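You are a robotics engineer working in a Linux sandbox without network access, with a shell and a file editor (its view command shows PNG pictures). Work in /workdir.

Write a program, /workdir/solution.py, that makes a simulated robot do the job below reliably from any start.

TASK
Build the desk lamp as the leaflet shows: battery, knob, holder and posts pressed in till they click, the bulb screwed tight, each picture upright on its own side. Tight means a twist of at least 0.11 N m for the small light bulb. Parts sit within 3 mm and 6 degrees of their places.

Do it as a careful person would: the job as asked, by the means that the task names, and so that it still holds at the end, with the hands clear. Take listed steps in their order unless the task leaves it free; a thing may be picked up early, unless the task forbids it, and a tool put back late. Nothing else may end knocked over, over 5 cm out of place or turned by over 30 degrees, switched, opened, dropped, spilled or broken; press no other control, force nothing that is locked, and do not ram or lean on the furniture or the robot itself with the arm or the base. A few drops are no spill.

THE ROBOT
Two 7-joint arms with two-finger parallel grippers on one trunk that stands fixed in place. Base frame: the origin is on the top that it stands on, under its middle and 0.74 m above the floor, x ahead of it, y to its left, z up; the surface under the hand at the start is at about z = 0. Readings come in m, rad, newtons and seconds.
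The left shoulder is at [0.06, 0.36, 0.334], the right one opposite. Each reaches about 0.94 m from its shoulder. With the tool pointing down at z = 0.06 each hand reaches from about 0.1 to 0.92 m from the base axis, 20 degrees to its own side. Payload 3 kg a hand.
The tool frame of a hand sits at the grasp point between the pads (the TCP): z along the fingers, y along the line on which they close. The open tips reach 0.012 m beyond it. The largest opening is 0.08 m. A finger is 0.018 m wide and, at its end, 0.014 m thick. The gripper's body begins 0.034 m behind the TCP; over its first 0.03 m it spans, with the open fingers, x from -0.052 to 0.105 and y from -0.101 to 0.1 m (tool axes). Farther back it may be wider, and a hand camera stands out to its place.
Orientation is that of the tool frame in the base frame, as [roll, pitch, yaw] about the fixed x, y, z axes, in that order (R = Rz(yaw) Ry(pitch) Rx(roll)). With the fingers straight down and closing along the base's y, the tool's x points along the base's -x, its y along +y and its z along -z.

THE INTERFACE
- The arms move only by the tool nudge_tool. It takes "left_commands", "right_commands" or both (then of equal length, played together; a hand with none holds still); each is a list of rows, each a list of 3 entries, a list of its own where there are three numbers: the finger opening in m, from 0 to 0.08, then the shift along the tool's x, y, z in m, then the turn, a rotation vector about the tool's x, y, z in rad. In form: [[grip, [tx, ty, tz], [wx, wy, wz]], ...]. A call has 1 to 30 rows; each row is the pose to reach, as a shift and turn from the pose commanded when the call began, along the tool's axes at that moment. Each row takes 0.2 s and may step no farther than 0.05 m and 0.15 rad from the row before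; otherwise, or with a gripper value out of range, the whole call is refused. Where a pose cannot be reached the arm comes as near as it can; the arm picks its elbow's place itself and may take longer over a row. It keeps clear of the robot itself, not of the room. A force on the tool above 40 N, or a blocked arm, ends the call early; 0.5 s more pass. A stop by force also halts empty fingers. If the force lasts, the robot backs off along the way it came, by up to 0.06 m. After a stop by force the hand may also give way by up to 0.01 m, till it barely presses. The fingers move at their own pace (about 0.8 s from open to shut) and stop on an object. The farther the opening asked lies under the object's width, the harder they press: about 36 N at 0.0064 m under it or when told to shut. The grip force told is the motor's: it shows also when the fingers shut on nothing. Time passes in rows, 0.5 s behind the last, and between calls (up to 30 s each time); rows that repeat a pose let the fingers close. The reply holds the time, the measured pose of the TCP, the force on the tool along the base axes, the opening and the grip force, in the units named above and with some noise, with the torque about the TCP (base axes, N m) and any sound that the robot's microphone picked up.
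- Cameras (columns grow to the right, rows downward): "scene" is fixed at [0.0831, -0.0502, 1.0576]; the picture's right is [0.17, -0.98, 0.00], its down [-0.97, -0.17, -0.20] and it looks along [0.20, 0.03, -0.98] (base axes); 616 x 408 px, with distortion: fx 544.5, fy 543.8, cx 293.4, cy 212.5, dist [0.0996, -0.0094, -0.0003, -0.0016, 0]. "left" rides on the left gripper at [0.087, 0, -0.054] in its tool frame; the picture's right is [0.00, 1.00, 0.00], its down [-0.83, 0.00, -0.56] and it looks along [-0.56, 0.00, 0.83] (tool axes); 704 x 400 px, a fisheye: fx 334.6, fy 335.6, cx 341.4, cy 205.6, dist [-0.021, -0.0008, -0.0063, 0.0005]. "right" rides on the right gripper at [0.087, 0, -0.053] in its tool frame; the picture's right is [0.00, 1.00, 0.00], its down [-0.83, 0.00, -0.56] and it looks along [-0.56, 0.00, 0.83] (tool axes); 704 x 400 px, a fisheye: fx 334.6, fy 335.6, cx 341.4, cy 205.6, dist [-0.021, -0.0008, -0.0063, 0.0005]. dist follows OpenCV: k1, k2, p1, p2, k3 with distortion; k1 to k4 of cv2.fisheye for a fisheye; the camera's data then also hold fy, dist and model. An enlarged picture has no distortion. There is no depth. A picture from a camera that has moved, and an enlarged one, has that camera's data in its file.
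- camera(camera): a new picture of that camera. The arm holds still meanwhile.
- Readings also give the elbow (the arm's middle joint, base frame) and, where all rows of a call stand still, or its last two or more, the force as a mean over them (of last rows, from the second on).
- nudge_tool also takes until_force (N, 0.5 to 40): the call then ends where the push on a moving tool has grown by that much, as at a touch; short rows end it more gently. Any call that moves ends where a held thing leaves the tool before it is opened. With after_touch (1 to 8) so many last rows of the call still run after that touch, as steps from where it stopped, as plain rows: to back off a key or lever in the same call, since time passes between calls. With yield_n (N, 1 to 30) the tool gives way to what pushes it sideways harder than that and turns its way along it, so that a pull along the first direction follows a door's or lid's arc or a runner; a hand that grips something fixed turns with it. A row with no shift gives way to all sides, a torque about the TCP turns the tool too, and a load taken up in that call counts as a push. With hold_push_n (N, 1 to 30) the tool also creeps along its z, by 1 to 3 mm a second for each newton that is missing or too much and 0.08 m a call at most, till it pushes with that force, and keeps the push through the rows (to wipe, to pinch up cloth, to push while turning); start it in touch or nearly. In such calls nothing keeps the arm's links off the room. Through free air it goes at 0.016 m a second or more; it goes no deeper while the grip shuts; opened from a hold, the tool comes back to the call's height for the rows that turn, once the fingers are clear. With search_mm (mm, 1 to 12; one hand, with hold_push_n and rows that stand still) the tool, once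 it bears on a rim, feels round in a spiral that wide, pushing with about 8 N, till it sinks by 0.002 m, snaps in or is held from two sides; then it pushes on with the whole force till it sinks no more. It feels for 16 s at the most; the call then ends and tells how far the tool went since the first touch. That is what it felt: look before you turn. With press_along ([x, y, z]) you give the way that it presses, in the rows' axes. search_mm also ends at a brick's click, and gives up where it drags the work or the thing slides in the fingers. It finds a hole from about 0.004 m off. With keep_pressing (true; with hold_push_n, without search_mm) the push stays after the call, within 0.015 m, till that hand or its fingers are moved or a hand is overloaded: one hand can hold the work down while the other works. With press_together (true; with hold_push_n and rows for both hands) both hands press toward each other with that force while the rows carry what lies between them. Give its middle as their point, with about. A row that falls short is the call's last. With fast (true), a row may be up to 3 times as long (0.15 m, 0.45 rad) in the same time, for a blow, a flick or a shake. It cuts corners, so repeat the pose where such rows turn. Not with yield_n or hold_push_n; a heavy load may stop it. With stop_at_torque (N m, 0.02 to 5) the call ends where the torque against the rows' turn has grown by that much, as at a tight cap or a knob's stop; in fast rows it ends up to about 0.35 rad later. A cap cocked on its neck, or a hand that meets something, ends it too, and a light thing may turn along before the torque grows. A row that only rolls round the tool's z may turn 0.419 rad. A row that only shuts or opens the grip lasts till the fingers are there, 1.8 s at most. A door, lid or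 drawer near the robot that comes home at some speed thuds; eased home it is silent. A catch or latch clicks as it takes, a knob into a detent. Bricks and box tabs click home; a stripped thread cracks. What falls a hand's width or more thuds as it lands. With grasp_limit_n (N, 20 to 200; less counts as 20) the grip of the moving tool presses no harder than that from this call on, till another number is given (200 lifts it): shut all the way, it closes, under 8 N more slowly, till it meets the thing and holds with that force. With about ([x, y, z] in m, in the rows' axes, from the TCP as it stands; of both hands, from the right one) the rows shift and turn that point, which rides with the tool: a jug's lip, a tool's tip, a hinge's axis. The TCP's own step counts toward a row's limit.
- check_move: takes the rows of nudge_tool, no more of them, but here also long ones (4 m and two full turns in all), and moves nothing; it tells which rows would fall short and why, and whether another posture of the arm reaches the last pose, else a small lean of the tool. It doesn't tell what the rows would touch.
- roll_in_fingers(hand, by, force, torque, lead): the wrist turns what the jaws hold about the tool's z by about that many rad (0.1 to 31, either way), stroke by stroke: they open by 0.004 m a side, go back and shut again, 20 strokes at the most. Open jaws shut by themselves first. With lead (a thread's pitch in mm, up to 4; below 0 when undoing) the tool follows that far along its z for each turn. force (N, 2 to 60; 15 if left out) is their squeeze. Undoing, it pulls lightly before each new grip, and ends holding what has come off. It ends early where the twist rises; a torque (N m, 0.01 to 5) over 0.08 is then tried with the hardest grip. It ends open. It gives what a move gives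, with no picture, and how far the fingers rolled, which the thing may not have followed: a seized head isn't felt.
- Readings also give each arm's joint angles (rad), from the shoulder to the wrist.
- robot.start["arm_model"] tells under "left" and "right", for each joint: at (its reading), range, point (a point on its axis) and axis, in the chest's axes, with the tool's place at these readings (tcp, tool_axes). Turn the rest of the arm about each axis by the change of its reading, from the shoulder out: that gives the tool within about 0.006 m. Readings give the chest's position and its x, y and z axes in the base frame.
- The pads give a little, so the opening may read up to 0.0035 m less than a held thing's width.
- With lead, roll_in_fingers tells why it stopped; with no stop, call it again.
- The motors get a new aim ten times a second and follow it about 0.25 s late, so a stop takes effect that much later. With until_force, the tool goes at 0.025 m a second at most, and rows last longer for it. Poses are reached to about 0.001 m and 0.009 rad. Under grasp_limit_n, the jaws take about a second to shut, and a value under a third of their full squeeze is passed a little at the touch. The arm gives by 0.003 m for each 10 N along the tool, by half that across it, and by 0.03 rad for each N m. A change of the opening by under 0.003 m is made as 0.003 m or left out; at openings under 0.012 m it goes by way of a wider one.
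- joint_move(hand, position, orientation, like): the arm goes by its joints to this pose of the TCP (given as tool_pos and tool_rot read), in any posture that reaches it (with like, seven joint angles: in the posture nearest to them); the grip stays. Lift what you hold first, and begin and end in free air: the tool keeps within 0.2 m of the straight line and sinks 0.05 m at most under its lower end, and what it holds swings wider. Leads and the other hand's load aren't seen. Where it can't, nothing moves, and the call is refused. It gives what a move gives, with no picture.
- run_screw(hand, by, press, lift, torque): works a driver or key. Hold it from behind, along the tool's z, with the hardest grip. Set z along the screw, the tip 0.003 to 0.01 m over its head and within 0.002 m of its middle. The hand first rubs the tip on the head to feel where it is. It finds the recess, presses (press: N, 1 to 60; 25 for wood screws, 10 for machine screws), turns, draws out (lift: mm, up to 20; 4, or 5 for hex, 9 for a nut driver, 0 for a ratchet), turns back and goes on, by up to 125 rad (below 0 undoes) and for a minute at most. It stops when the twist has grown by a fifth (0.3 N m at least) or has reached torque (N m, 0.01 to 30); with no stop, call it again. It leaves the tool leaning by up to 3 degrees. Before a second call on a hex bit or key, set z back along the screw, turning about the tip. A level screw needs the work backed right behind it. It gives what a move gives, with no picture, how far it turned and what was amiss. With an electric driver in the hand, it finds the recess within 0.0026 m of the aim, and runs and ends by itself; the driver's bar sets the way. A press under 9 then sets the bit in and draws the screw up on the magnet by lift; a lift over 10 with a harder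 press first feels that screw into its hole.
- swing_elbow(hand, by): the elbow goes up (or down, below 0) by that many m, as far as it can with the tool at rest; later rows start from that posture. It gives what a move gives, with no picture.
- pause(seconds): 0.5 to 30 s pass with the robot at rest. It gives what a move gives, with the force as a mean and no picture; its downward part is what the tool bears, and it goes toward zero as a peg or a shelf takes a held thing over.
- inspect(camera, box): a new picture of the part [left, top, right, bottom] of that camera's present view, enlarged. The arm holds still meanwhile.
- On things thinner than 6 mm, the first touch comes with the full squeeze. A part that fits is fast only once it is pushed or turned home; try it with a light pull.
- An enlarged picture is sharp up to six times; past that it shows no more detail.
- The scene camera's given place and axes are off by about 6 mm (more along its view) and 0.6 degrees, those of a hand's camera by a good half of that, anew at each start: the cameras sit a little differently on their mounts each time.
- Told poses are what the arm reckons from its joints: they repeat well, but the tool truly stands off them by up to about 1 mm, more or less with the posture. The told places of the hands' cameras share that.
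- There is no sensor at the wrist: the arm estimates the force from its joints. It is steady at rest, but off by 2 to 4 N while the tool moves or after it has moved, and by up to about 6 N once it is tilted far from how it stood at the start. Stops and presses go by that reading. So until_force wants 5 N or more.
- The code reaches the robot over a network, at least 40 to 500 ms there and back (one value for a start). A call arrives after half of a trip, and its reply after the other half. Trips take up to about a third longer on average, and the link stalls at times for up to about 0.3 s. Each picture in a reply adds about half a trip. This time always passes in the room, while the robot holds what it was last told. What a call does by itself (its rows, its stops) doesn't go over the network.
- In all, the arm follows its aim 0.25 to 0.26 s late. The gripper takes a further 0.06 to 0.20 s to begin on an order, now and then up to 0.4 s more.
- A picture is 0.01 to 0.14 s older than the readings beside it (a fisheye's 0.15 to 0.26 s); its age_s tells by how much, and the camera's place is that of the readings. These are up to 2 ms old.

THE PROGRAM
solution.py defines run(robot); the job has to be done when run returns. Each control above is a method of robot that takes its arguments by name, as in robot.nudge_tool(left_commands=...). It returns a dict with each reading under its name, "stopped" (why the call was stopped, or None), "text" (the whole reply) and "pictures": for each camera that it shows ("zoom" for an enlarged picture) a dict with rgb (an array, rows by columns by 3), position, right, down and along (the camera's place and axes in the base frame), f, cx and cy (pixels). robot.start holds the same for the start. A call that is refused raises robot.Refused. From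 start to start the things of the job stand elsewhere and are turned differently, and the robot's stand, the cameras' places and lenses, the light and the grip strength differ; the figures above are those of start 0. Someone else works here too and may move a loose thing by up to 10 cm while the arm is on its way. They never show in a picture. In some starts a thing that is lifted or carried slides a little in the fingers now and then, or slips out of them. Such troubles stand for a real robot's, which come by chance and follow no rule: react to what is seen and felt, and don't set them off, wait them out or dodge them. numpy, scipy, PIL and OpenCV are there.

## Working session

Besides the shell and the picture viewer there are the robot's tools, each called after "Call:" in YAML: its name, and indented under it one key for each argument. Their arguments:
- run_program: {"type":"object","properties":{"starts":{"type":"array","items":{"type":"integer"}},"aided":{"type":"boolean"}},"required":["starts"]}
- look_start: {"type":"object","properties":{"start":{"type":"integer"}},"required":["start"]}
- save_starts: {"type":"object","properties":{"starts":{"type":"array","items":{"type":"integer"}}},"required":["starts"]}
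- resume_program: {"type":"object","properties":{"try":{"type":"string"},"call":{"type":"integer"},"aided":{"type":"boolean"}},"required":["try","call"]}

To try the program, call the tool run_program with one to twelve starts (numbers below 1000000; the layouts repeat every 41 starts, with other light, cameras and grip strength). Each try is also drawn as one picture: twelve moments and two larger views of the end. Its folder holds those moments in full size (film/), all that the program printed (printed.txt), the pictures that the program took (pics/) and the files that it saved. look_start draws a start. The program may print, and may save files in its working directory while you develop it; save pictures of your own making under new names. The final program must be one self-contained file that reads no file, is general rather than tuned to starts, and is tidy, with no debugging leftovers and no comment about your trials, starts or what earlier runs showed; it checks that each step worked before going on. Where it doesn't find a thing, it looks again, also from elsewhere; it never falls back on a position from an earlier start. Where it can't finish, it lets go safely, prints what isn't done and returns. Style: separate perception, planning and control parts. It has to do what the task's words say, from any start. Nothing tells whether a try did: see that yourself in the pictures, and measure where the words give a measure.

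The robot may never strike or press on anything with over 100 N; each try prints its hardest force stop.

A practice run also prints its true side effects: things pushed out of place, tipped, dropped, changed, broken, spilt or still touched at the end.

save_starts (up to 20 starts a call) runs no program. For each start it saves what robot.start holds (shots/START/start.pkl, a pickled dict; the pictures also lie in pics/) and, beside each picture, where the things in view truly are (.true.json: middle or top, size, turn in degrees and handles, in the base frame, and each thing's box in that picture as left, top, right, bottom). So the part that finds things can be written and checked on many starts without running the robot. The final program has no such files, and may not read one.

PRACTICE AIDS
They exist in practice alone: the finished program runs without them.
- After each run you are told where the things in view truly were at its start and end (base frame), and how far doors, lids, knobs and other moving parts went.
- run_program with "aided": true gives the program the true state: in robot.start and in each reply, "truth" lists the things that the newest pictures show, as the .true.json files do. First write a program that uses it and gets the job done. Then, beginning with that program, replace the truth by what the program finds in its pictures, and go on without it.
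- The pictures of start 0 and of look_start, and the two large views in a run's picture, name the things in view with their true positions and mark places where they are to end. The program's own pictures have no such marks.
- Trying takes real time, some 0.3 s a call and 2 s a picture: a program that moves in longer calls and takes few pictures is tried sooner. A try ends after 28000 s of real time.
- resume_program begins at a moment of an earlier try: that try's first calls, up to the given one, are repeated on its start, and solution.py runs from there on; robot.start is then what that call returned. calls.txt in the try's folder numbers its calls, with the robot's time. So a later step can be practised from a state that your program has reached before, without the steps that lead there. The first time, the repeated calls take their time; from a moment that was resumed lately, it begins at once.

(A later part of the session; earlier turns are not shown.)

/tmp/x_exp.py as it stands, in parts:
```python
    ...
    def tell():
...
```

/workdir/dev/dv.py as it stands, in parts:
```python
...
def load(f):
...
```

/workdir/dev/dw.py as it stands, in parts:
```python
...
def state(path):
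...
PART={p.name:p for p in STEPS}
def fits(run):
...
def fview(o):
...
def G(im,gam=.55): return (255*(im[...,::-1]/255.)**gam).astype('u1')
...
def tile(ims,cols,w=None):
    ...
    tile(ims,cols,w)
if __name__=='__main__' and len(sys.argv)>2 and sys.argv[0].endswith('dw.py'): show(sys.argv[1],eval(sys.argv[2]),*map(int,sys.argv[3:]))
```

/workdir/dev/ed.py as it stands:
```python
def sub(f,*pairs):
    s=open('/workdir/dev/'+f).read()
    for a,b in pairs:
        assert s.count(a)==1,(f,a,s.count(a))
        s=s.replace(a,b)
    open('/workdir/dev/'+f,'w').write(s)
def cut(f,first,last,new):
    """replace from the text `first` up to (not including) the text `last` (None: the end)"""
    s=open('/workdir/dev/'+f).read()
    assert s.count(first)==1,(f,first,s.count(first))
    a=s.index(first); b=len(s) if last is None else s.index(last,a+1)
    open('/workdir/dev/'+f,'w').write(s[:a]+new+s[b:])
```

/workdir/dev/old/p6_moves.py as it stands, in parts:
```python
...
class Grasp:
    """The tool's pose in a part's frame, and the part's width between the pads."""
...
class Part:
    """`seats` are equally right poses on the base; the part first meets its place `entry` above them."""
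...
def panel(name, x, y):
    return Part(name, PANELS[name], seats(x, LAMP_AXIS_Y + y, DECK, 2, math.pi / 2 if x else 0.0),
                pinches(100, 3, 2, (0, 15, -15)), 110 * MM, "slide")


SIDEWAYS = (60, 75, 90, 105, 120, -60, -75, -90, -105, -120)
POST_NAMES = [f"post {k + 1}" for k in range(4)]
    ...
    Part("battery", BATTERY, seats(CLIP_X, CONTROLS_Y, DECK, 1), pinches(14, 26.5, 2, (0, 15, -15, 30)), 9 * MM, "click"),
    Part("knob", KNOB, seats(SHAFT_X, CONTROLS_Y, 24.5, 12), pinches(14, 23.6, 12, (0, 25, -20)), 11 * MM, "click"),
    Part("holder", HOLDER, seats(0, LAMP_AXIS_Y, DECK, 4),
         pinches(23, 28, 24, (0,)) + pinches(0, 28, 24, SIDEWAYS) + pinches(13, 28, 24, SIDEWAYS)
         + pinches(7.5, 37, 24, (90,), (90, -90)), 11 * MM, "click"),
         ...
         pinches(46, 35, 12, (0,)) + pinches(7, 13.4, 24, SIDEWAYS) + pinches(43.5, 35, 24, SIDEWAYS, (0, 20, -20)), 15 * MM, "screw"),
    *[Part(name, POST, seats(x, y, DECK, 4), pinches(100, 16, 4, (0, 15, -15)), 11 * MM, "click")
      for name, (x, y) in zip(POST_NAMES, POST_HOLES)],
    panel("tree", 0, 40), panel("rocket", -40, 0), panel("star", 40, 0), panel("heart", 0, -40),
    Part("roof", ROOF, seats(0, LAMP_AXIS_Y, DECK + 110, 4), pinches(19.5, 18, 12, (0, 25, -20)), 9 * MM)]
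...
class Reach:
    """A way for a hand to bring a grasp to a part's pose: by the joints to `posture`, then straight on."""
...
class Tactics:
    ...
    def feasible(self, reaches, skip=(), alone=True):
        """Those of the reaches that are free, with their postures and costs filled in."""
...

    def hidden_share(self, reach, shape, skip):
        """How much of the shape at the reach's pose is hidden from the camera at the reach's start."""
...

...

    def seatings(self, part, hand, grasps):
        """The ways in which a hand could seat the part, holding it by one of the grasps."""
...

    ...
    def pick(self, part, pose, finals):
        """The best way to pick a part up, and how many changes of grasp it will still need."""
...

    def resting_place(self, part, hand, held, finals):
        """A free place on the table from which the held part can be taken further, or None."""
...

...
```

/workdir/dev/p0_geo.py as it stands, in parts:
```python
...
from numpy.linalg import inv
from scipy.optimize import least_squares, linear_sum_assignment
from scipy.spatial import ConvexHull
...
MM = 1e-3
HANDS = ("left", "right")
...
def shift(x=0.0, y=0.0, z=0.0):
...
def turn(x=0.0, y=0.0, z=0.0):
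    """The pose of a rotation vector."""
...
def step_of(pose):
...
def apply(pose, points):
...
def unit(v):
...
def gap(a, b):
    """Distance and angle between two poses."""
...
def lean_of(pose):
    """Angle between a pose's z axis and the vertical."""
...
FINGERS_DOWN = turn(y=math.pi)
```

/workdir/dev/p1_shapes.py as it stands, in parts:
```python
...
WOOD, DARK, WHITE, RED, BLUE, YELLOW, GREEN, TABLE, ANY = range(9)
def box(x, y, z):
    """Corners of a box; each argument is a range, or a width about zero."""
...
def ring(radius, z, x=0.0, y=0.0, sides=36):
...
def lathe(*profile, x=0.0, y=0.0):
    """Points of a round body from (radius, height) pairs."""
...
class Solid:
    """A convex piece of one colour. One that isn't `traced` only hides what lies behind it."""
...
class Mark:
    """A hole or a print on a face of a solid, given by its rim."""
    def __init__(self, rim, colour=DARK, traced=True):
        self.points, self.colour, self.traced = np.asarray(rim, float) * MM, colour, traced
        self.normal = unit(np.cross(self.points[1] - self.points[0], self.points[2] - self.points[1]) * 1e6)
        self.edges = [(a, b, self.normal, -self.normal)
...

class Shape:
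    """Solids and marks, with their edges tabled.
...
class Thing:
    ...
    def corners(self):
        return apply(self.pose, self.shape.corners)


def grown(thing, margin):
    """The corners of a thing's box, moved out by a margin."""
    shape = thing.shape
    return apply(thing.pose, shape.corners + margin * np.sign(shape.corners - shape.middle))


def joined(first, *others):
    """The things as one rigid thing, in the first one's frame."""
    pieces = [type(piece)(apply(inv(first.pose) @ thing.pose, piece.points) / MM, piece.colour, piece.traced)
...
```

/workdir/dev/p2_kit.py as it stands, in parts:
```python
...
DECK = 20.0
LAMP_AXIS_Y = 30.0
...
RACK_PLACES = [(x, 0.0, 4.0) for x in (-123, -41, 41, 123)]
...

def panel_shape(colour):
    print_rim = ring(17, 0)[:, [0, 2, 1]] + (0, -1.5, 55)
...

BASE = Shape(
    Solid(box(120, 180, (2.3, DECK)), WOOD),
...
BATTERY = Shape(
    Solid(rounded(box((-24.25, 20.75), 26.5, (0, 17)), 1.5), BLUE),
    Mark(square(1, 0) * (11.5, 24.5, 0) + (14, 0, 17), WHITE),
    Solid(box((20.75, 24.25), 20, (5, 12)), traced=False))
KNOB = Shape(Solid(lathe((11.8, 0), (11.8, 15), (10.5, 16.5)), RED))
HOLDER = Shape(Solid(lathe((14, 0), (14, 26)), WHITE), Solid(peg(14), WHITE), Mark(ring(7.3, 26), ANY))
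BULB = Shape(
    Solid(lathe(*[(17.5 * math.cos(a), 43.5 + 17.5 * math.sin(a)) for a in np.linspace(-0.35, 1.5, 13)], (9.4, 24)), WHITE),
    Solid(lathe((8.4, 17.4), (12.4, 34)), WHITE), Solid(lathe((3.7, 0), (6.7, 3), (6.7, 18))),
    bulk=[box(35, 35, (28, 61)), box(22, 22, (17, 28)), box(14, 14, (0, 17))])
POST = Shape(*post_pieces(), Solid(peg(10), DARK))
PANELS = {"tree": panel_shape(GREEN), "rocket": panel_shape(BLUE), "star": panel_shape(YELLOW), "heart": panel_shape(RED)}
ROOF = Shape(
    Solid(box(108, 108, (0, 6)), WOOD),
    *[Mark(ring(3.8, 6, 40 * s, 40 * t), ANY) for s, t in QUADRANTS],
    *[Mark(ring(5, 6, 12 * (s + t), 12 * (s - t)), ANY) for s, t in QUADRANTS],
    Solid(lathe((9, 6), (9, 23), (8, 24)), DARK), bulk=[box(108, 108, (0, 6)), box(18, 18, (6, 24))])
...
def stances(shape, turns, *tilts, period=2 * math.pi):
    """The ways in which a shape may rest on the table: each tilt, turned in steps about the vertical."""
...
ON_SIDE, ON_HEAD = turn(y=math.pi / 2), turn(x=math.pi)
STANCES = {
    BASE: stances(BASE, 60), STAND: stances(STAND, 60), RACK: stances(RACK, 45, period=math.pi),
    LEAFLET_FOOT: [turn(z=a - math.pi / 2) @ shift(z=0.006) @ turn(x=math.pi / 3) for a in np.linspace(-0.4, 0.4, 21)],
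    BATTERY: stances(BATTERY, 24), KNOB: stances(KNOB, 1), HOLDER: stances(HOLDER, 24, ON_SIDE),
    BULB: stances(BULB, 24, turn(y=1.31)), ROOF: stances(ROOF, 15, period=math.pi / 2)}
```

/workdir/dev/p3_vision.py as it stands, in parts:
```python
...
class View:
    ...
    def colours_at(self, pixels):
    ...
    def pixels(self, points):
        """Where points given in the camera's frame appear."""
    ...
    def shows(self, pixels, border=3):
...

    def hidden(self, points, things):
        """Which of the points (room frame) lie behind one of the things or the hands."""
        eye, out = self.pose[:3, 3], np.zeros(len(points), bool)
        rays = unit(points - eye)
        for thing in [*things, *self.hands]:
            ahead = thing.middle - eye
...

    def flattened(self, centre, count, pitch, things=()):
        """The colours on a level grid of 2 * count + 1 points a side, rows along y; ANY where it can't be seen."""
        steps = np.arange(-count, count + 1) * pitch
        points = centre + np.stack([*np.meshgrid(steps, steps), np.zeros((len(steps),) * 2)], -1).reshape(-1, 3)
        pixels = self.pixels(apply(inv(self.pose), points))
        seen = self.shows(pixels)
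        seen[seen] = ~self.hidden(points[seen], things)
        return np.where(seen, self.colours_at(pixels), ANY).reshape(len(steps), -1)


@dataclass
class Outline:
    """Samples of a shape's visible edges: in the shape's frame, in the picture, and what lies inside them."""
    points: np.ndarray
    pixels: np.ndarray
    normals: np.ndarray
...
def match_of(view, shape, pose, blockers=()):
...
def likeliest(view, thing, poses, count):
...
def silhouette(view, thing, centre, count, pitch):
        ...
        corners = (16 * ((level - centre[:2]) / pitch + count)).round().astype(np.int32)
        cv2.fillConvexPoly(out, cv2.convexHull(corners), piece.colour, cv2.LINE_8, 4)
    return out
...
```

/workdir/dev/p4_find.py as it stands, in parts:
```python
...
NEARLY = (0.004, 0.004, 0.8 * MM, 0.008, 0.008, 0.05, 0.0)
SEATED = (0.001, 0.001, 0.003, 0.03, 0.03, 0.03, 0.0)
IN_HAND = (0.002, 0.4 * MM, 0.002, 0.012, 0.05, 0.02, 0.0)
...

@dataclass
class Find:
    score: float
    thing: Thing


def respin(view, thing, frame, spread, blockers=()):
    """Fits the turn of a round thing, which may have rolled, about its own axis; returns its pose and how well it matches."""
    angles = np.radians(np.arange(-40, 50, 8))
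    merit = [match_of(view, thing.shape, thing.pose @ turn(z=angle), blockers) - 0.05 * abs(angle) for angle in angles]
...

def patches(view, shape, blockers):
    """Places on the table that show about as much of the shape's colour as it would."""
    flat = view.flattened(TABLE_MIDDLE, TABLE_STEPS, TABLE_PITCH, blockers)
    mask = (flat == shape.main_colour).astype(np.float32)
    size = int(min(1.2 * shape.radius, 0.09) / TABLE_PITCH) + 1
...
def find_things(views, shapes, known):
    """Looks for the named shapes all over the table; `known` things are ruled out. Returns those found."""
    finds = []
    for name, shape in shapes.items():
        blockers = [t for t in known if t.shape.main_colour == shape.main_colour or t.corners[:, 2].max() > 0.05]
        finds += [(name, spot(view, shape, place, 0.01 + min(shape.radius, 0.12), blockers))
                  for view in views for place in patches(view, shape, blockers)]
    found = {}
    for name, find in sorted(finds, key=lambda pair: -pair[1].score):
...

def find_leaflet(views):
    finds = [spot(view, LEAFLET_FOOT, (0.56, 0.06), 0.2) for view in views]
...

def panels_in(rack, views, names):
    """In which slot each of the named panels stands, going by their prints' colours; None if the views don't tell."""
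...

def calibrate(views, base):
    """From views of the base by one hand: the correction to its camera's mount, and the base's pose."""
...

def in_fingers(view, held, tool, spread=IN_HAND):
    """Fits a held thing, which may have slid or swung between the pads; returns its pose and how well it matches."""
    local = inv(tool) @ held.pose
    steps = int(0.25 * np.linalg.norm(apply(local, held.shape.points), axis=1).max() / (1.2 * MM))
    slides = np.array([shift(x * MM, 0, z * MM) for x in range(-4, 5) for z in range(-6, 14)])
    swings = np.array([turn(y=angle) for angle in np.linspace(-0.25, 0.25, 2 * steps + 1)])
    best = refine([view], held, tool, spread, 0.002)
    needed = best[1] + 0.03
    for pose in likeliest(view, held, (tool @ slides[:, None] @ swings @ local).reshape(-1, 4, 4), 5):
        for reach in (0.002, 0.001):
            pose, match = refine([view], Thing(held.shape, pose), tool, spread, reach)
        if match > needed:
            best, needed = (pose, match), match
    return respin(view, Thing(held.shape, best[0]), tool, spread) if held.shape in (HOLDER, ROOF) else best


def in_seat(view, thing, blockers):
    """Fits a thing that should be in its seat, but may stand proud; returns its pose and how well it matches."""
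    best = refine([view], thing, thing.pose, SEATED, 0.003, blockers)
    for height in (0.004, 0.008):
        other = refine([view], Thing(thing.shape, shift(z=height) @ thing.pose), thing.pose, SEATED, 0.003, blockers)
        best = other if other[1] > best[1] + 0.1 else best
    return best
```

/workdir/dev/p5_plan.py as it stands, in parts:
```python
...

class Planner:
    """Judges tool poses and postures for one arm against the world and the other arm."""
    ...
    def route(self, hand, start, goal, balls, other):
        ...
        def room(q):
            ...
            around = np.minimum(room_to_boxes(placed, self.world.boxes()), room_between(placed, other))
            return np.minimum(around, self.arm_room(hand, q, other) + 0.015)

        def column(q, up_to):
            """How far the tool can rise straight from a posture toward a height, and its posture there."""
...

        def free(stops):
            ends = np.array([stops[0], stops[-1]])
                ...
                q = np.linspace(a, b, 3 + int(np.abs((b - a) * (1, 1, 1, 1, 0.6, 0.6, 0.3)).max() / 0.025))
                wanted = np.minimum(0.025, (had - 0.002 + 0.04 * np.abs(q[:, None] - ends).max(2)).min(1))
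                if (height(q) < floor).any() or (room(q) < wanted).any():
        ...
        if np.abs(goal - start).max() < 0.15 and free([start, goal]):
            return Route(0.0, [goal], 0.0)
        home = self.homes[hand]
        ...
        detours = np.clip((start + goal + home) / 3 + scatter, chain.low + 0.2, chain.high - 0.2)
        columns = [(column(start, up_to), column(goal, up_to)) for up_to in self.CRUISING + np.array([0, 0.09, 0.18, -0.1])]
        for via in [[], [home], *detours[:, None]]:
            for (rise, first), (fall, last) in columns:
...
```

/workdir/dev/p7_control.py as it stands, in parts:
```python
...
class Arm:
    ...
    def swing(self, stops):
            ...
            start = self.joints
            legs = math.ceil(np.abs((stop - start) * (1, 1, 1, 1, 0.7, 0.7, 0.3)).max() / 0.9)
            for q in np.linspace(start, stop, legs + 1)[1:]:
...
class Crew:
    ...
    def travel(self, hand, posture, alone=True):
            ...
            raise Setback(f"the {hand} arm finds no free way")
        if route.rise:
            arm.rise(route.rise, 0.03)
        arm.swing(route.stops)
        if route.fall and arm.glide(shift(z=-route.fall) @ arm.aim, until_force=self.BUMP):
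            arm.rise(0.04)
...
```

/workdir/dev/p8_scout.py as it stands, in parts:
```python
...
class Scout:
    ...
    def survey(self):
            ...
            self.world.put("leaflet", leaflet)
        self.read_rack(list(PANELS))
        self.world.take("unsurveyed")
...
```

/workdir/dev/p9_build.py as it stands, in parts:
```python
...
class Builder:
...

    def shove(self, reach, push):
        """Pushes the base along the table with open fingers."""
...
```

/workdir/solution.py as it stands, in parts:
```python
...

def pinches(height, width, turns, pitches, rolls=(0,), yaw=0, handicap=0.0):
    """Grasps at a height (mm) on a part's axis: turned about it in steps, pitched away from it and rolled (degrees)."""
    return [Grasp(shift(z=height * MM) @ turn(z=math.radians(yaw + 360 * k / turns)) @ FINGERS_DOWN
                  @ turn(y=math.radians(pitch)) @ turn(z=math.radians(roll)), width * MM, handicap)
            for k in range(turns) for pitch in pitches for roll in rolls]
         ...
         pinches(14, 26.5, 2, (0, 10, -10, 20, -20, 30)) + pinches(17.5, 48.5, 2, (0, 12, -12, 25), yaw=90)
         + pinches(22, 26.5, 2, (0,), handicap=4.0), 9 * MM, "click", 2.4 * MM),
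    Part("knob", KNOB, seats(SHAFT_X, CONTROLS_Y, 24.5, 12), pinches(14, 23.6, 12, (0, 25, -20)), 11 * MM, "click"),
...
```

```bash
cd /workdir/dev; cat > /tmp/e.py <<'EOF'
exec(open('/workdir/dev/ed.py').read())
cut('p5_plan.py','@dataclass\nclass Route','class Planner','''@dataclass
class Route:
    """Straight up by the shift `rise`, by the joints through the postures `stops`, then straight down by `fall`."""
    rise: np.ndarray
    stops: list
    fall: np.ndarray


''')
cut('p5_plan.py','        def column(q, up_to):','        def free(stops)','''        def column(q, up_to, slant):
            """The shift by which the tool can rise straight from a posture toward a height, and its posture there."""
            way = np.array([slant, slant * np.sign(chain.shoulder[1]), 1])
            rises = np.outer(np.arange(0, max(up_to - height(q)[0], 0) + 0.02, 0.02), way)
            raised, valid = chain.solve(np.array([shift(*rise) for rise in rises]) @ chain.tool_at(q), q)
            rooms = room(raised)
            valid &= (rooms > min(rooms[0] - 0.003, 0.012)) & (np.abs(raised[:, 6] - q[6]) < 0.3)
            last = max(int(np.argmin(np.r_[valid, False])) - 1, 0)
            return rises[last], raised[last]

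''')
sub('p5_plan.py',
 ("self.arm_room(hand, q, other) + 0.015)","self.arm_room(hand, q, other) + 0.008)"),
 ("return Route(0.0, [goal], 0.0)","return Route(np.zeros(3), [goal], np.zeros(3))"),
 ("""        columns = [(column(start, up_to), column(goal, up_to)) for up_to in self.CRUISING + np.array([0, 0.09, 0.18, -0.1])]
""","""        columns = [(column(start, self.CRUISING + more, out), column(goal, self.CRUISING + more, back))
                   for more, out, back in ((0, 0, 0), (0.09, 0, 0), (0.18, 0, 0), (-0.1, 0, 0), (0, 0.6, 0), (0, 0, 0.6))]
"""),
 ("wanted = np.minimum(0.025,","wanted = np.minimum(0.02,"))
sub('p7_control.py',
 ("""        if route.rise:
            arm.rise(route.rise, 0.03)
""","""        if route.rise.any():
            arm.glide(shift(*route.rise) @ arm.aim, 0.03)
"""),
 ("if route.fall and arm.glide(shift(z=-route.fall) @ arm.aim,","if route.fall.any() and arm.glide(shift(*-route.fall) @ arm.aim,"))
cut('p4_find.py','def in_fingers','def in_seat','''def in_fingers(view, held, tool, spread=IN_HAND):
    """Fits a held thing, which may have slid or swung between the pads; returns its pose and how well it matches."""
    shape, local = held.shape, inv(tool) @ held.pose
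    step = 1.2 * MM / np.linalg.norm(apply(local, shape.points), axis=1).max()
    swings = np.array([turn(y=k * step) for k in range(-int(0.25 / step), int(0.25 / step) + 1)])
    slides = np.array([shift(x * MM, 0, z * MM) for x in range(-4, 5) for z in range(-6, 14)])
    starts = list(likeliest(view, held, (tool @ slides[:, None] @ swings @ local).reshape(-1, 4, 4), 5))
    if shape is ROOF:
        spread, spins = (*spread[:6], 0.1), np.array([turn(z=angle) for angle in np.arange(-0.5, 0.5, step)])
        poses = tool @ slides[80:100:2, None, None] @ swings[::2, None] @ local @ spins
        starts += list(likeliest(view, held, poses.reshape(-1, 4, 4), 3))
    best = refine([view], held, tool, spread, 0.002)
    needed = best[1] + 0.03
    for pose in starts:
        for reach in (0.002, 0.001):
            pose, match = refine([view], Thing(shape, pose), tool, spread, reach)
        if match > needed:
            best, needed = (pose, match), match
    return respin(view, Thing(shape, best[0]), tool, spread) if shape is HOLDER else best


''')
EOF
python3 /tmp/e.py; cat > /tmp/t.py <<'EOF'
exec(open('dw.py').read().split("if __name__")[0])
for run in ['023_start4','023_start1','023_start3']:
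  F=fits(run)
  for n,o in F.items():
    if o['shape']=='ROOF' and o['who']=='gauge':
        v=fview(o); t0=time.time(); p,m=in_fingers(v,Thing(ROOF,o['prior']),o['frame'])
        print(run,n,'%.2f -> %.2f'%(o['match'],m),'lean %.0f'%(1e3*lean_of(p)), 'in tool',step_of(FINGERS_DOWN@inv(o['frame'])@p)*1e3,'%.1fs'%(time.time()-t0))
W,T=state('/workdir/runs/023_start4/state_roof.pkl'); P=T.planner; C=P.chains['right']; part=PART['roof']
roof=W.things['roof']
for r in T.picks(part,roof.pose)[:8]:
    W.put('roof',roof); t0=time.time()
    a=P.route('right',P.homes['right'],r.posture,hand_spheres(.03),T.parked['left']); W.take('roof')
    q=C.solve((shift(z=.045)@r.tool)[None],r.posture)[0][0]; balls=np.vstack([hand_spheres(.0166),thing_spheres(Thing(ROOF,inv(r.grasp.pose)))])
    s=cheapest(T.seatings(part,'right',[r.grasp])); b=P.route('right',q,s.posture,balls,T.parked['left'])
    print(r.posture, a and (a.fall,len(a.stops)), b and (b.rise,len(b.stops)),'%.1fs'%(time.time()-t0))
EOF
OMP_NUM_THREADS=1 python3 /tmp/t.py
```

```text
023_start4 104 0.34 -> 0.64 lean 280 in tool [   -4.34    -0.18   -20.61  -424.42    20.46 -3008.65] 0.9s
023_start4 106 0.33 -> 0.63 lean 126 in tool [   -3.8     -0.16   -20.83  -429.54    20.64 -3014.66] 0.9s
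023_start4 108 0.37 -> 0.61 lean 118 in tool [   -4.3     -0.16   -20.64  -424.99    20.56 -3010.35] 0.8s
023_start4 110 0.34 -> 0.63 lean 72 in tool [   -3.4      0.03   -21.    -425.51    21.59 -3007.3 ] 0.9s
023_start4 112 0.34 -> 0.63 lean 64 in tool [   -3.34    -0.04   -21.1   -426.02    17.93 -3009.23] 0.8s
023_start4 113 0.36 -> 0.56 lean 21 in tool [   -4.26    -0.12   -20.74  -515.87    14.46 -2979.35] 0.8s
023_start4 115 0.36 -> 0.61 lean 74 in tool [   -4.15     0.09   -20.72  -513.75    18.73 -2981.2 ] 1.0s
023_start4 117 0.37 -> 0.60 lean 69 in tool [   -4.17     0.09   -20.72  -513.93    19.39 -2981.11] 0.8s
023_start4 118 0.37 -> 0.58 lean 2 in tool [   -3.17     0.14   -20.29  -408.16    22.74 -2984.08] 0.8s
023_start4 120 0.40 -> 0.66 lean 71 in tool [   -3.21     0.1    -20.33  -409.87    22.34 -2984.6 ] 0.9s
023_start4 122 0.39 -> 0.66 lean 72 in tool [   -3.26     0.1    -20.29  -411.18    22.86 -2983.83] 0.9s
023_start4 123 0.46 -> 0.65 lean 17 in tool [   -2.95     0.04   -20.25  -349.06    26.85 -2990.63] 0.9s
023_start4 125 0.66 -> 0.65 lean 24 in tool [   -2.65     0.19   -20.34  -343.8     25.48 -2986.27] 0.9s
023_start4 127 0.67 -> 0.65 lean 3 in tool [   -2.7      0.23   -20.37  -344.96    25.23 -2985.81] 0.8s
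023_start4 128 0.61 -> 0.60 lean 2 in tool [   -2.65     0.23   -20.29  -344.07    26.26 -2984.79] 1.0s
023_start1 110 0.59 -> 0.59 lean 15 in tool [   -5.55    -0.07   -21.08  -277.73   292.44 -1494.97] 0.9s
023_start1 112 0.59 -> 0.59 lean 3 in tool [   -5.47     0.08   -21.07  -278.79   287.89 -1497.56] 0.9s
023_start1 113 0.57 -> 0.57 lean 1 in tool [   -5.47     0.     -21.03  -279.59   288.33 -1497.99] 0.9s
023_start3 115 0.69 -> 0.68 lean 5 in tool [   0.57   -0.13  -19.68    3.58    1.69 2094.31] 1.0s
023_start3 117 0.68 -> 0.67 lean 5 in tool [   0.59   -0.14  -19.64    5.13    1.76 2094.69] 1.0s
023_start3 118 0.73 -> 0.69 lean 3 in tool [   0.51   -0.13  -19.51    5.71    4.35 2096.06] 0.9s
[ 0.54  1.08  1.    1.64 -1.04  1.04 -1.91] (array([ 0.07, -0.07,  0.12]), 1) (array([ 0.  , -0.  ,  0.12]), 2) 0.6s
[ 0.54  1.08  1.    1.64 -1.04  1.04  1.23] (array([ 0.07, -0.07,  0.12]), 1) (array([ 0.  , -0.  ,  0.12]), 2) 0.8s
[ 0.54  1.08  1.    1.64 -1.04  1.04 -1.39] (array([ 0.07, -0.07,  0.12]), 1) (array([ 0.  , -0.  ,  0.14]), 2) 0.7s
[ 0.54  1.08  1.    1.64 -1.04  1.04 -0.86] (array([ 0.07, -0.07,  0.12]), 1) (array([ 0.  , -0.  ,  0.14]), 2) 0.5s
[ 0.54  1.08  1.    1.64 -1.04  1.04 -0.34] (array([ 0.07, -0.07,  0.12]), 1) None 8.6s
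[ 0.85  0.9   0.5   1.51 -0.09  0.98 -2.  ] (array([ 0.  , -0.  ,  0.04]), 2) None 12.3s
[ 0.8   0.79  0.5   1.74 -0.    0.67 -1.58] (array([ 0.  , -0.  ,  0.04]), 1) (array([ 0.  , -0.  ,  0.02]), 2) 1.9s
[ 0.71  1.3   1.    1.08 -0.68  1.49  0.89] (array([ 0.  , -0.  ,  0.04]), 2) None 10.7s
```

```bash
cd /workdir/dev; cat > /tmp/e.py <<'EOF'
exec(open('/workdir/dev/ed.py').read())
cut('p5_plan.py','@dataclass\nclass Route','class Planner','''@dataclass
class Route:
    """Straight up by `rise`, by the joints through the postures `stops`, then straight down by `fall`."""
    rise: float
    stops: list
    fall: float


def joint_span(a, b):
    """How far an arm goes between two postures; the wrist's joints count for less."""
    return np.abs((b - a) * (1, 1, 1, 1, 0.6, 0.6, 0.3)).max()


def detour(start, goal, free, lures):
    """Grows ways from both ends toward the postures `lures` till two of them meet; returns the stops, or None."""
    trees = [[start]], [[goal]]
    for lure, side in itertools.product(lures, (0, 1)):
        way = min(trees[side], key=lambda way: joint_span(way[-1], lure))
        tip = way[-1] + (lure - way[-1]) * min(1, 0.3 / joint_span(way[-1], lure))
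        if not free(way[-1], tip):
            continue
        trees[side].append([*way, tip])
        rest = min(trees[1 - side], key=lambda way: joint_span(way[-1], tip))
        if free(tip, rest[-1]):
            way, stops = [*way, tip, *rest[::-1]][::-1 if side else 1], []
            while len(way) > 1:
                way = way[next((k for k in range(len(way) - 1, 1, -1) if free(way[0], way[k])), 1):]
                stops.append(way[0])
            return stops
    return None


''')
cut('p5_plan.py','        def column(q, up_to, slant):',None,'''        def column(q, up_to):
            """How far the tool can rise straight from a posture toward a height, and its posture there."""
            rises = np.arange(0, max(up_to - height(q)[0], 0) + 0.02, 0.02)
            raised, valid = chain.solve(np.array([shift(z=rise) for rise in rises]) @ chain.tool_at(q), q)
            rooms = room(raised)
            valid &= (rooms > min(rooms[0] - 0.003, 0.012)) & (np.abs(raised[:, 6] - q[6]) < 0.3)
            last = max(int(np.argmin(np.r_[valid, False])) - 1, 0)
            return float(rises[last]), raised[last]

        def judge(*ends):
            """A test for legs of a way between two postures, which allows for the little room that those may have."""
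            had, floor = room(np.array(ends)), min(height(np.array(ends)).min(), self.CRUISING) - 0.03

            def free(a, b):
                q = np.linspace(a, b, 3 + int(joint_span(a, b) / 0.025))
                wanted = np.minimum(0.02, (had - 0.002 + 0.04 * np.abs(q[:, None] - ends).max(2)).min(1))
                return (height(q) > floor).all() and (room(q) > wanted).all()
            return free

        if np.abs(goal - start).max() < 0.15 and judge(start, goal)(start, goal):
            return Route(0.0, [goal], 0.0)
        home = self.homes[hand]
        columns = [(*column(start, up_to), *column(goal, up_to)) for up_to in self.CRUISING + np.array([0, 0.09, 0.18, -0.1])]
        for via, (rise, first, fall, last) in itertools.product(([], [home]), columns):
            if all(map(judge(first, last), [first, *via], [*via, last])):
                return Route(rise, [*via, last], fall)
        scatter = np.random.default_rng(0).normal(size=(250, 7)) * (0.6, 0.5, 0.4, 0.5, 0.6, 0.5, 1.0)
        lures = np.clip((start + goal + home) / 3 + scatter, chain.low + 0.2, chain.high - 0.2)
        for rise, first, fall, last in columns[::3]:
            if stops := detour(first, last, judge(first, last), lures):
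                return Route(rise, stops, fall)
        return None
''')
sub('p7_control.py',
 ("""        if route.rise.any():
            arm.glide(shift(*route.rise) @ arm.aim, 0.03)
""","""        if route.rise:
            arm.rise(route.rise, 0.03)
"""),
 ("if route.fall.any() and arm.glide(shift(*-route.fall) @ arm.aim,","if route.fall and arm.glide(shift(z=-route.fall) @ arm.aim,"),
 ("legs = math.ceil(np.abs((stop - start) * (1, 1, 1, 1, 0.7, 0.7, 0.3)).max() / 0.9)","legs = math.ceil(joint_span(start, stop) / 0.85)"))
EOF
python3 /tmp/e.py; cat > /tmp/t.py <<'EOF'
exec(open('dw.py').read().split("if __name__")[0])
W,T=state('/workdir/runs/023_start4/state_roof.pkl'); P=T.planner; C=P.chains['right']; part=PART['roof']
roof=W.things['roof']
for r in T.picks(part,roof.pose)[:12]:
    W.put('roof',roof); t0=time.time()
    a=P.route('right',P.homes['right'],r.posture,hand_spheres(.03),T.parked['left']); W.take('roof')
    q=C.solve((shift(z=.045)@r.tool)[None],r.posture)[0][0]; balls=np.vstack([hand_spheres(.0166),thing_spheres(Thing(ROOF,inv(r.grasp.pose)))])
    s=cheapest(T.seatings(part,'right',[r.grasp])); b=P.route('right',q,s.posture,balls,T.parked['left'])
    print(r.posture, a and (a.fall,len(a.stops)), b and (b.rise,len(b.stops)),'%.1fs'%(time.time()-t0))
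EOF
OMP_NUM_THREADS=1 python3 /tmp/t.py
```

```text
[ 0.54  1.08  1.    1.64 -1.04  1.04 -1.91] (0.1, 2) (0.12, 3) 1.1s
[ 0.54  1.08  1.    1.64 -1.04  1.04  1.23] (0.1, 2) (0.12, 2) 0.9s
[ 0.54  1.08  1.    1.64 -1.04  1.04 -1.39] (0.12, 2) (0.14, 2) 0.9s
[ 0.54  1.08  1.    1.64 -1.04  1.04 -0.86] (0.12, 2) (0.14, 3) 0.8s
[ 0.54  1.08  1.    1.64 -1.04  1.04 -0.34] (0.1, 2) (0.12, 2) 1.3s
[ 0.85  0.9   0.5   1.51 -0.09  0.98 -2.  ] (0.08, 2) (0.0, 2) 1.4s
[ 0.8   0.79  0.5   1.74 -0.    0.67 -1.58] (0.04, 1) (0.02, 2) 0.6s
[ 0.71  1.3   1.    1.08 -0.68  1.49  0.89] (0.08, 3) (0.1, 2) 4.4s
[ 0.66  1.24  1.    1.24 -0.73  1.38 -2.19] (0.1, 4) (0.12, 2) 5.6s
[ 0.84  0.94  0.5   1.44 -0.02  1.05  1.08] (0.04, 1) (0.1, 2) 0.6s
[ 0.54  1.08  1.    1.64 -1.04  1.04 -3.48] (0.12, 2) (0.16, 2) 1.3s
[0.78 0.8  0.5  1.74 0.13 0.68 1.44] (0.12, 1) (0.12, 2) 0.6s
```

```bash
cd /workdir/dev; cat > /tmp/t.py <<'EOF'
exec(open('dw.py').read().split("if __name__")[0])
best={}
for run in ['023_start1','023_start3','023_start4']:
  F=fits(run); W,T=state(f'/workdir/runs/{run}/state_roof.pkl')
  for n,o in F.items():
    if o['who']=='locate' and isinstance(o['shape'],list) or o['who']=='confirm' and o['shape']=='ROOF':
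        base=o['pose'] if o['who']=='locate' else None
        if base is None or o['call']<pickle.load(open(f'/workdir/runs/{run}/state_roof.pkl','rb'))['calls']: continue
        for name in PANELS:
            P=base@PART[name].seats[0]; e=apply(inv(P),o['cam'][:3,3])-(0,0,.055); out=apply(inv(P),base[:3,:3]@(0,.03,0)+base[:3,3])[1]
            if e[1]*out<0:
                q=abs(unit(e)[1])
                if q>best.get(name,(0,))[0]: best[name]=(q,o,P,np.sign(e[1]))
  for n,o in F.items():
    if o['who']=='read_rack':
        W0,_=state(f'/workdir/runs/{run}/state_battery.pkl')
        for name in PANELS:
            P=W0.things[name].pose; e=apply(inv(P),o['cam'][:3,3])-(0,0,.055); best.setdefault(name+'R',(0,o,P,np.sign(e[1])))
ims=[]
for name,(q,o,P,s) in sorted(best.items(),key=lambda kv:(kv[0].endswith('R'),kv[0])):
    v=fview(o); k=6; xs=np.arange(-32*k,32*k)/k; zs=np.arange(92*k,20*k,-1)/k
    pts=np.stack([*np.meshgrid(xs,[s*1.5],zs,indexing='ij')],-1)[:,0].transpose(1,0,2)*MM
    px=v.pixels(apply(inv(v.pose)@P,pts)); im=G(cv2.remap(v.rgb,px.astype(np.float32),None,cv2.INTER_CUBIC)).copy()
    for x in range(-30,31,10): cv2.line(im,((x+32)*k,0),((x+32)*k,1000),(0,0,0),1); cv2.putText(im,str(x),((x+32)*k+2,12),0,.4,(255,255,255))
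    for z in range(30,91,10): cv2.line(im,(0,(92-z)*k),(1000,(92-z)*k),(0,0,0),1); cv2.putText(im,str(z),(2,(92-z)*k-2),0,.4,(255,255,255))
    ims.append(im); print(name,round(q,2))
tile(ims,4)
EOF
OMP_NUM_THREADS=1 python3 /tmp/t.py
```

```text
heart 0.45
rocket 0.27
star 0.4
tree 0.47
heartR 0
rocketR 0
starR 0
treeR 0
```

View /workdir/tmp/a.png

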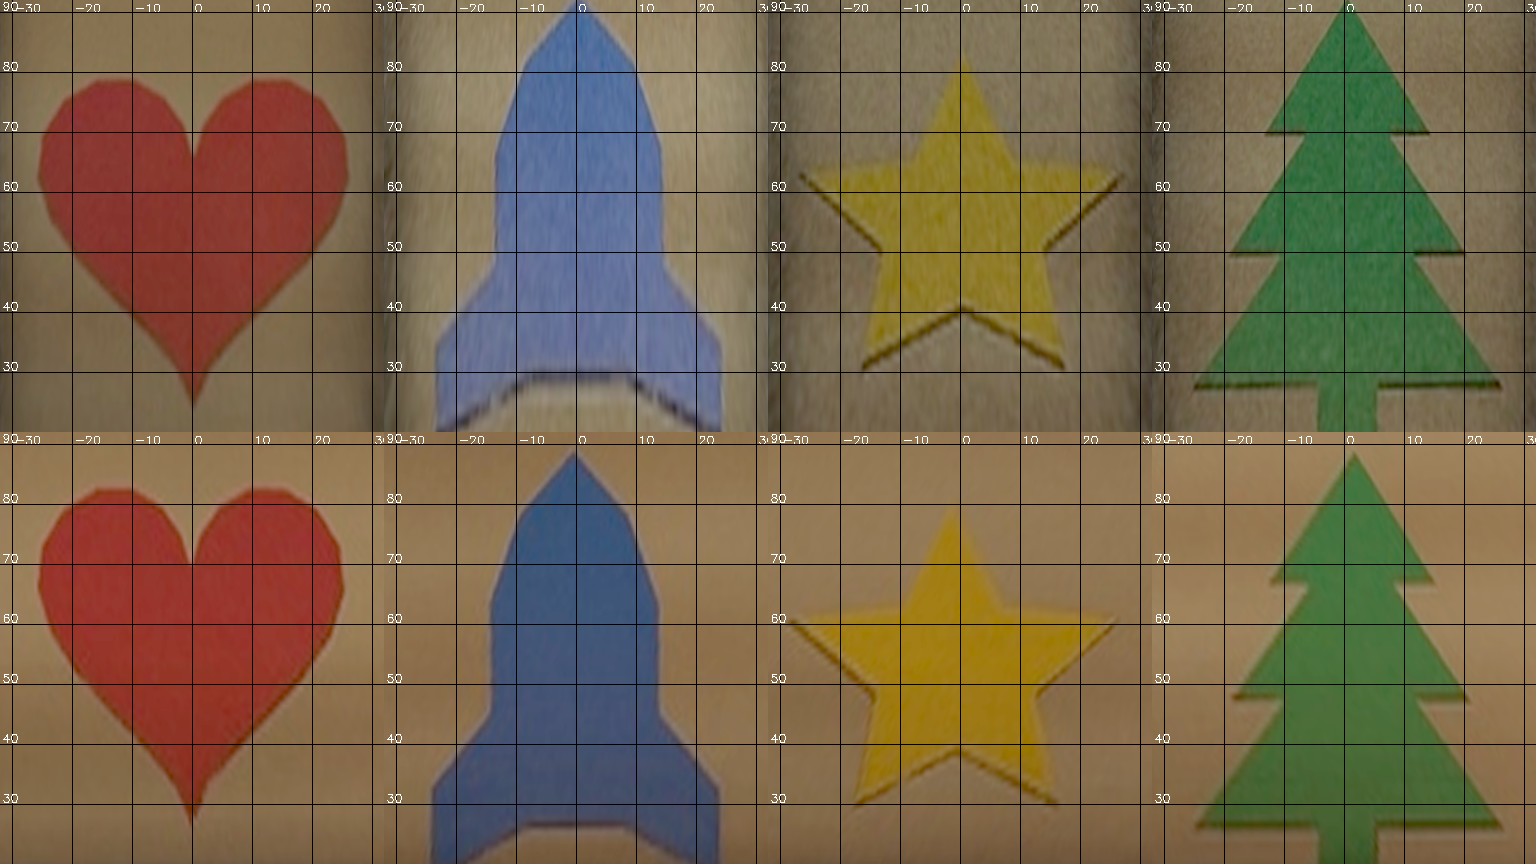

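```bash
cd /workdir/dev; mkdir -p bak1; cp p*.py bak1/; cat > /tmp/e.py <<'EOF'
exec(open('/workdir/dev/ed.py').read())
sub('p0_geo.py',("least_squares, linear_sum_assignment","least_squares, linear_sum_assignment, linprog"))
sub('p1_shapes.py',
 ("self.normal = unit(np.cross(self.points[1] - self.points[0], self.points[2] - self.points[1]) * 1e6)",
  "self.normal = unit(np.cross(self.points, np.roll(self.points, -1, 0)).sum(0))"))
cut('p2_kit.py','def panel_shape','BASE = Shape','''def panel_shape(colour, *half):
    """A panel whose picture is given by the right half of its outline, from the bottom up."""
    rim = np.array([(x, -1.5, z) for x, z in half] + [(-x, -1.5, z) for x, z in half[-2:0:-1]])
    return Shape(Solid(np.vstack([box(71, 3, (3, 109)), box(67, 3, (0, 3))]), WOOD),
                 Mark(rim, colour, traced=False), Mark(rim * (-1, -1, 1), colour, traced=False))


''')
sub('p2_kit.py',
 ('''PANELS = {"tree": panel_shape(GREEN), "rocket": panel_shape(BLUE), "star": panel_shape(YELLOW), "heart": panel_shape(RED)}''',
  '''PANELS = {
    "tree": panel_shape(GREEN, (0, 17), (5, 17), (5, 27), (26, 27), (11, 49), (20, 49), (7, 69), (14, 69), (0, 91)),
    "rocket": panel_shape(BLUE, (0, 28), (9, 28), (24, 19), (24, 34), (14, 47), (14, 65), (9, 81), (0, 91)),
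    "star": panel_shape(YELLOW, (0, 40), (17, 30), (13, 50), (27, 62), (9, 64), (0, 82)),
    "heart": panel_shape(RED, (0, 26), (10, 40), (20, 51), (26, 62), (24, 74), (16, 80), (7, 79), (0, 68))}'''),
 ("KNOB = Shape(Solid(lathe((11.8, 0), (11.8, 15), (10.5, 16.5)), RED))","KNOB = Shape(Solid(lathe((11.8, 0), (11.8, 15), (10.5, 16.5)), RED), Mark(ring(3.3, 0)[::-1], ANY))"),
 ("ROOF: stances(ROOF, 15, period=math.pi / 2)}\n", """ROOF: stances(ROOF, 15, period=math.pi / 2)}
# How each part may lie after a fall.
TUMBLES = {
    BATTERY: stances(BATTERY, 24, *[turn(x=k * math.pi / 2) for k in range(4)]),
    KNOB: STANCES[KNOB] + stances(KNOB, 1, ON_HEAD) + stances(KNOB, 16, ON_SIDE),
    HOLDER: STANCES[HOLDER] + stances(HOLDER, 3, ON_HEAD, period=math.pi / 2),
    BULB: STANCES[BULB], ROOF: STANCES[ROOF], POST: stances(POST, 48, ON_SIDE),
    **{shape: stances(shape, 48, turn(x=math.pi / 2)) for shape in PANELS.values()}}
"""))
cut('p3_vision.py','    def flattened','@dataclass\nclass Outline','''    def flattened(self, centre, count, pitch, things=()):
        """The colours on a level grid of 2 * count + 1 points a side, rows along y.

        It holds ANY where tall things are in the way, and where low ones account for the colour."""
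        steps = np.arange(-count, count + 1) * pitch
        points = centre + np.stack([*np.meshgrid(steps, steps), np.zeros((len(steps),) * 2)], -1).reshape(-1, 3)
        pixels = self.pixels(apply(inv(self.pose), points))
        colours, seen = self.colours_at(pixels), self.shows(pixels)
        for thing in [*things, *self.hands]:
            doubted = seen & ((colours == thing.shape.main_colour) | (thing.corners[:, 2].max() > 0.05))
            seen[doubted] = ~thing.hides(self.pose[:3, 3], points[doubted])
        return np.where(seen, colours, ANY).reshape(len(steps), -1)


''')
cut('p3_vision.py','    def hidden(self, points, things):','    def flattened','''    def hidden(self, points, things):
        """Which of the points (room frame) lie behind one of the things or the hands."""
        return np.any([thing.hides(self.pose[:3, 3], points) for thing in [*things, *self.hands]], axis=0)

''')
sub('p1_shapes.py',
 ('''        return apply(self.pose, self.shape.corners)

''','''        return apply(self.pose, self.shape.corners)

    def hides(self, eye, points):
        """Which of the points (room frame) can't be seen from the eye."""
        ahead, back = self.middle - eye, inv(self.pose)
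        near = ahead @ ahead - np.maximum(unit(points - eye) @ ahead, 0) ** 2 < self.shape.radius ** 2
        if near.any():
            near[near] = self.shape.hides(apply(back, eye), apply(back, points[near]))
        return near

'''))
sub('p3_vision.py',
 ("cv2.fillConvexPoly(out, cv2.convexHull(corners), piece.colour, cv2.LINE_8, 4)",
  "cv2.fillPoly(out, [corners if isinstance(piece, Mark) else cv2.convexHull(corners)], piece.colour, cv2.LINE_8, 4)"))
sub('p4_find.py',
 ("SEATED = (0.001,","TUMBLED = (0.01, 0.01, 0.004, 0.08, 0.08, 0.2, 0.0)\nSEATED = (0.001,"),
 ('''def patches(view, shape, blockers):
    """Places on the table that show about as much of the shape's colour as it would."""
    flat = view.flattened(TABLE_MIDDLE, TABLE_STEPS, TABLE_PITCH, blockers)
    mask = (flat == shape.main_colour).astype(np.float32)''','''def patches(view, shape, colour, blockers):
    """Places on the table that show about as much of a colour as the shape would."""
    mask = (view.flattened(TABLE_MIDDLE, TABLE_STEPS, TABLE_PITCH, blockers) == colour).astype(np.float32)'''),
 ('''    finds = []
    for name, shape in shapes.items():
        blockers = [t for t in known if t.shape.main_colour == shape.main_colour or t.corners[:, 2].max() > 0.05]
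        finds += [(name, spot(view, shape, place, 0.01 + min(shape.radius, 0.12), blockers))
                  for view in views for place in patches(view, shape, blockers)]
''','''    finds = [(name, spot(view, shape, place, 0.01 + min(shape.radius, 0.12), known))
             for name, shape in shapes.items() for view in views for place in patches(view, shape, shape.main_colour, known)]
'''),
 ('def find_leaflet(views):','''def leads(views, shape, known):
    """Rough poses at which a lost part may be lying, the likeliest first."""
    finds = [search(view, shape, TUMBLES[shape], place, 0.01 + shape.radius, known)[0]
             for view in views for colour in shape.colours for place in patches(view, shape, colour, known)]
    things = []
    for score, pose in sorted(finds, key=lambda find: -find[0]):
        if score > 0.3 and not any(overlap(Thing(shape, pose), other) for other in things):
            things.append(Thing(shape, pose))
    return things


def propped(thing, others, eye):
    """The pose of a thing that seems, from the eye, to lie on the table, if it really lies or leans on the others."""
    shape, middle = thing.shape, thing.middle
    points = apply(thing.pose, shape.low + (shape.high - shape.low) * np.mgrid[0:1:9j, 0:1:9j, 0:1:9j].reshape(3, -1).T)
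    ground = np.zeros(len(points))
    for other, corners in [(other, corners) for other in others for corners in other.shape.bulk]:
        if (top := apply(other.pose, corners)[:, 2].max()) < 0.05:
            local = apply(inv(other.pose), points)
            over = ((local > corners.min(0)) & (local < corners.max(0)))[:, :2].all(1)
            ground[over] = np.maximum(ground[over], top)
    levers = np.c_[np.ones(len(points)), points[:, 1] - middle[1], middle[0] - points[:, 0]]
    lift, *tilt = linprog((1, 0, 0), -levers, np.maximum(points[:, 2], 0) - ground, bounds=[(0, 1), *[(-0.5, 0.5)] * 2]).x
    return shift(*middle + (eye - middle) * lift / (eye - middle)[2]) @ turn(*tilt) @ shift(*-middle) @ thing.pose


def study(views, lead, known):
    """How a lost part lies near a lead, going by close views of which the first is from above."""
    shape, finds = lead.shape, []
    for _, flat in search(views[0], shape, TUMBLES[shape], lead.middle, 0.035, known)[:6]:
        raised = propped(Thing(shape, flat), known, views[0].pose[:3, 3])
        for pose in [flat, raised] if gap(flat, raised)[0] > MM else [flat]:
            pose, _ = refine(views, Thing(shape, pose), shift(*apply(pose, shape.middle)), TUMBLED, 0.005, known)
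            agreement = [search(view, shape, [pose], apply(pose, shape.middle), 0, known)[0][0]
                         * (0.5 + 0.5 * match_of(view, shape, pose, known)) for view in views]
            finds.append(Find(float(np.mean(agreement)), Thing(shape, pose)))
    return max(finds, key=lambda find: find.score)


def find_leaflet(views):'''))
cut('p4_find.py','def panels_in','def calibrate','''def panels_in(rack, views):
    """In which slot each panel stands, going by the pictures' colours; None if the views don't tell."""
    poses, names = [rack.pose @ shift(*np.array(place) * MM) for place in RACK_PLACES], list(PANELS)
    face = np.stack(np.meshgrid(np.linspace(-25, 25, 11), 0, np.linspace(28, 85, 11)), -1).reshape(-1, 3) * MM
    votes = np.zeros((len(poses), len(names)))
    for view in views:
        for k, pose in enumerate(poses):
            pixels = view.pixels(apply(inv(view.pose) @ pose, face))
            facing = abs(unit(apply(inv(pose), view.pose[:3, 3]))[1])
            seen = view.colours_at(pixels)[view.shows(pixels)]
            votes[k] += [facing * (seen == PANELS[name].pieces[1].colour).sum() for name in names]
    slots, which = linear_sum_assignment(votes, maximize=True)
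    if (votes[slots, which] < 3).sum() > 1:
        return None
    return {names[k]: Thing(PANELS[names[k]], poses[slot]) for slot, k in zip(slots, which)}


''')
sub('p6_moves.py',
 ('''def pinches(height, width, turns, pitches, rolls=(0,), yaw=0, handicap=0.0):
    """Grasps at a height (mm) on a part's axis: turned about it in steps, pitched away from it and rolled (degrees)."""
    return [Grasp(shift(z=height * MM) @ turn(z=math.radians(yaw + 360 * k / turns)) @ FINGERS_DOWN
                  @ turn(y=math.radians(pitch)) @ turn(z=math.radians(roll)), width * MM, handicap)''',
  '''def pinches(height, width, turns, pitches, rolls=(0,), yaw=0, back=0, handicap=0.0):
    """Grasps at a height on a part's axis: turned about it in steps, pitched, rolled and drawn back (mm, degrees)."""
    return [Grasp(shift(z=height * MM) @ turn(z=math.radians(yaw + 360 * k / turns)) @ FINGERS_DOWN
                  @ turn(y=math.radians(pitch)) @ turn(z=math.radians(roll)) @ shift(z=-back * MM), width * MM, handicap)'''),
 ('''    return Part(name, PANELS[name], seats(x, LAMP_AXIS_Y + y, DECK, 2, math.pi / 2 if x else 0.0),
                pinches(100, 3, 2, (0, 15, -15)), 110 * MM, "slide")''',
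  '''    by_edges = [grasp for height in (50, 30, 70) for grasp in pinches(height, 71, 2, (90, -90), yaw=90, back=9)]
    return Part(name, PANELS[name], seats(x, LAMP_AXIS_Y + y, DECK, 2, math.pi / 2 if x else 0.0),
                pinches(100, 3, 2, (0, 15, -15)) + by_edges, 110 * MM, "slide")'''),
 ("+ pinches(22, 26.5, 2, (0,), handicap=4.0), 9 * MM,", "+ pinches(22, 26.5, 2, (0,), handicap=4.0) + pinches(7, 48.5, 2, UPSIDE_DOWN + SIDEWAYS, yaw=90, back=4),\n         9 * MM,"),
 ("12), pinches(14, 23.6, 12, (0, 25, -20)), 11 * MM,", "12),\n         pinches(14, 23.6, 12, (0, 25, -20)) + pinches(3, 23.6, 12, UPSIDE_DOWN + SIDEWAYS), 11 * MM,"),
 ("pinches(0, 28, 24, SIDEWAYS) +","pinches(0, 28, 24, UPSIDE_DOWN + SIDEWAYS) +"),
 ('''pinches(100, 16, 4, (0, 15, -15)), 11 * MM, "click")
''','''pinches(100, 16, 4, (0, 15, -15))
           + [grasp for height in (55, 30, 70) for grasp in pinches(height, 16, 4, SIDEWAYS)], 11 * MM, "click")
'''),
 ("SIDEWAYS = (60, 75, 90, 105, 120, -60, -75, -90, -105, -120)","SIDEWAYS, UPSIDE_DOWN = (60, 75, 90, 105, 120, -60, -75, -90, -105, -120), (180, 160, -160)"))
cut('p6_moves.py','    def hidden_share','    def seatings','''    def hidden_share(self, eye, thing, skip):
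        """How much of a thing is hidden from the eye by others."""
        points = (thing.corners + thing.middle) / 2
        return np.any([other.hides(eye, points) for other in self.world.others(*skip)], axis=0).mean()

    def lift_needed(self, tool, grasp, ground=0.0):
        """By how much the open fingers at a tool pose have to be raised to clear the ground."""
        return max(0.0, ground + 0.3 * MM - self.planner.headroom(tool[None], finger_spheres(grasp.opening))[0])

    def picks(self, part, pose):
        """The ways to take hold of a part that rests at a pose, the fingers drawn back where the ground is near."""
        reaches, lowest = [], apply(pose, part.shape.points)[:, 2].min()
        for grasp in part.grasps:
            tool = pose @ grasp.pose
            if tool[2, 2] > -0.8 or abs(tool[2, 1]) > 0.35:
                continue
            back = self.lift_needed(tool, grasp, lowest + MM if lowest > 0.01 else 0.0) / -tool[2, 2]
            if back < 0.008:
                grasp = replace(grasp, pose=grasp.pose @ shift(z=-back))
                reaches += [Reach(hand, grasp, pose, pose @ grasp.pose @ shift(z=-self.STAND_OFF)) for hand in HANDS]
        reaches = self.feasible(reaches, [part.name])
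        for reach in reaches:
            reach.cost += 2.5 * lean_of(reach.tool @ FINGERS_DOWN) + reach.grasp.handicap
            reach.cost += 2 * self.hidden_share(apply(reach.before, self.LENS), Thing(part.shape, pose), [part.name])
        return sorted(reaches, key=lambda reach: reach.cost)

''')
cut('p6_moves.py','    def resting_place','    def shove','''    def resting_place(self, part, hand, held, finals, lay):
        """A free place on the table from which the held part, which `lay` at this pose, can be taken further; or None."""
        rests = [min(TUMBLES[part.shape], key=lambda rest: -(rest @ held.pose)[2, :3] @ (lay @ held.pose)[2, :3])]
        rests = [rest for rest in [shift(z=-apply(lay, part.shape.points)[:, 2].min()) @ lay] if (rest @ held.pose)[2, 2] < -0.75]
        rests = [turn(z=k * math.pi / 4) @ rest for rest in rests for k in range(8)]
        for spot in self.free_spots(part)[:12]:
            poses = [shift(*(spot - apply(rest, part.shape.middle)[:2])) @ rest for rest in rests]
            for reach in self.laying(part, hand, held, poses):
                if self.pick(part, reach.pose, finals).changes < 2:
                    return reach
        return None

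''')
EOF
python3 /tmp/e.py
```

```text
(no output)
```

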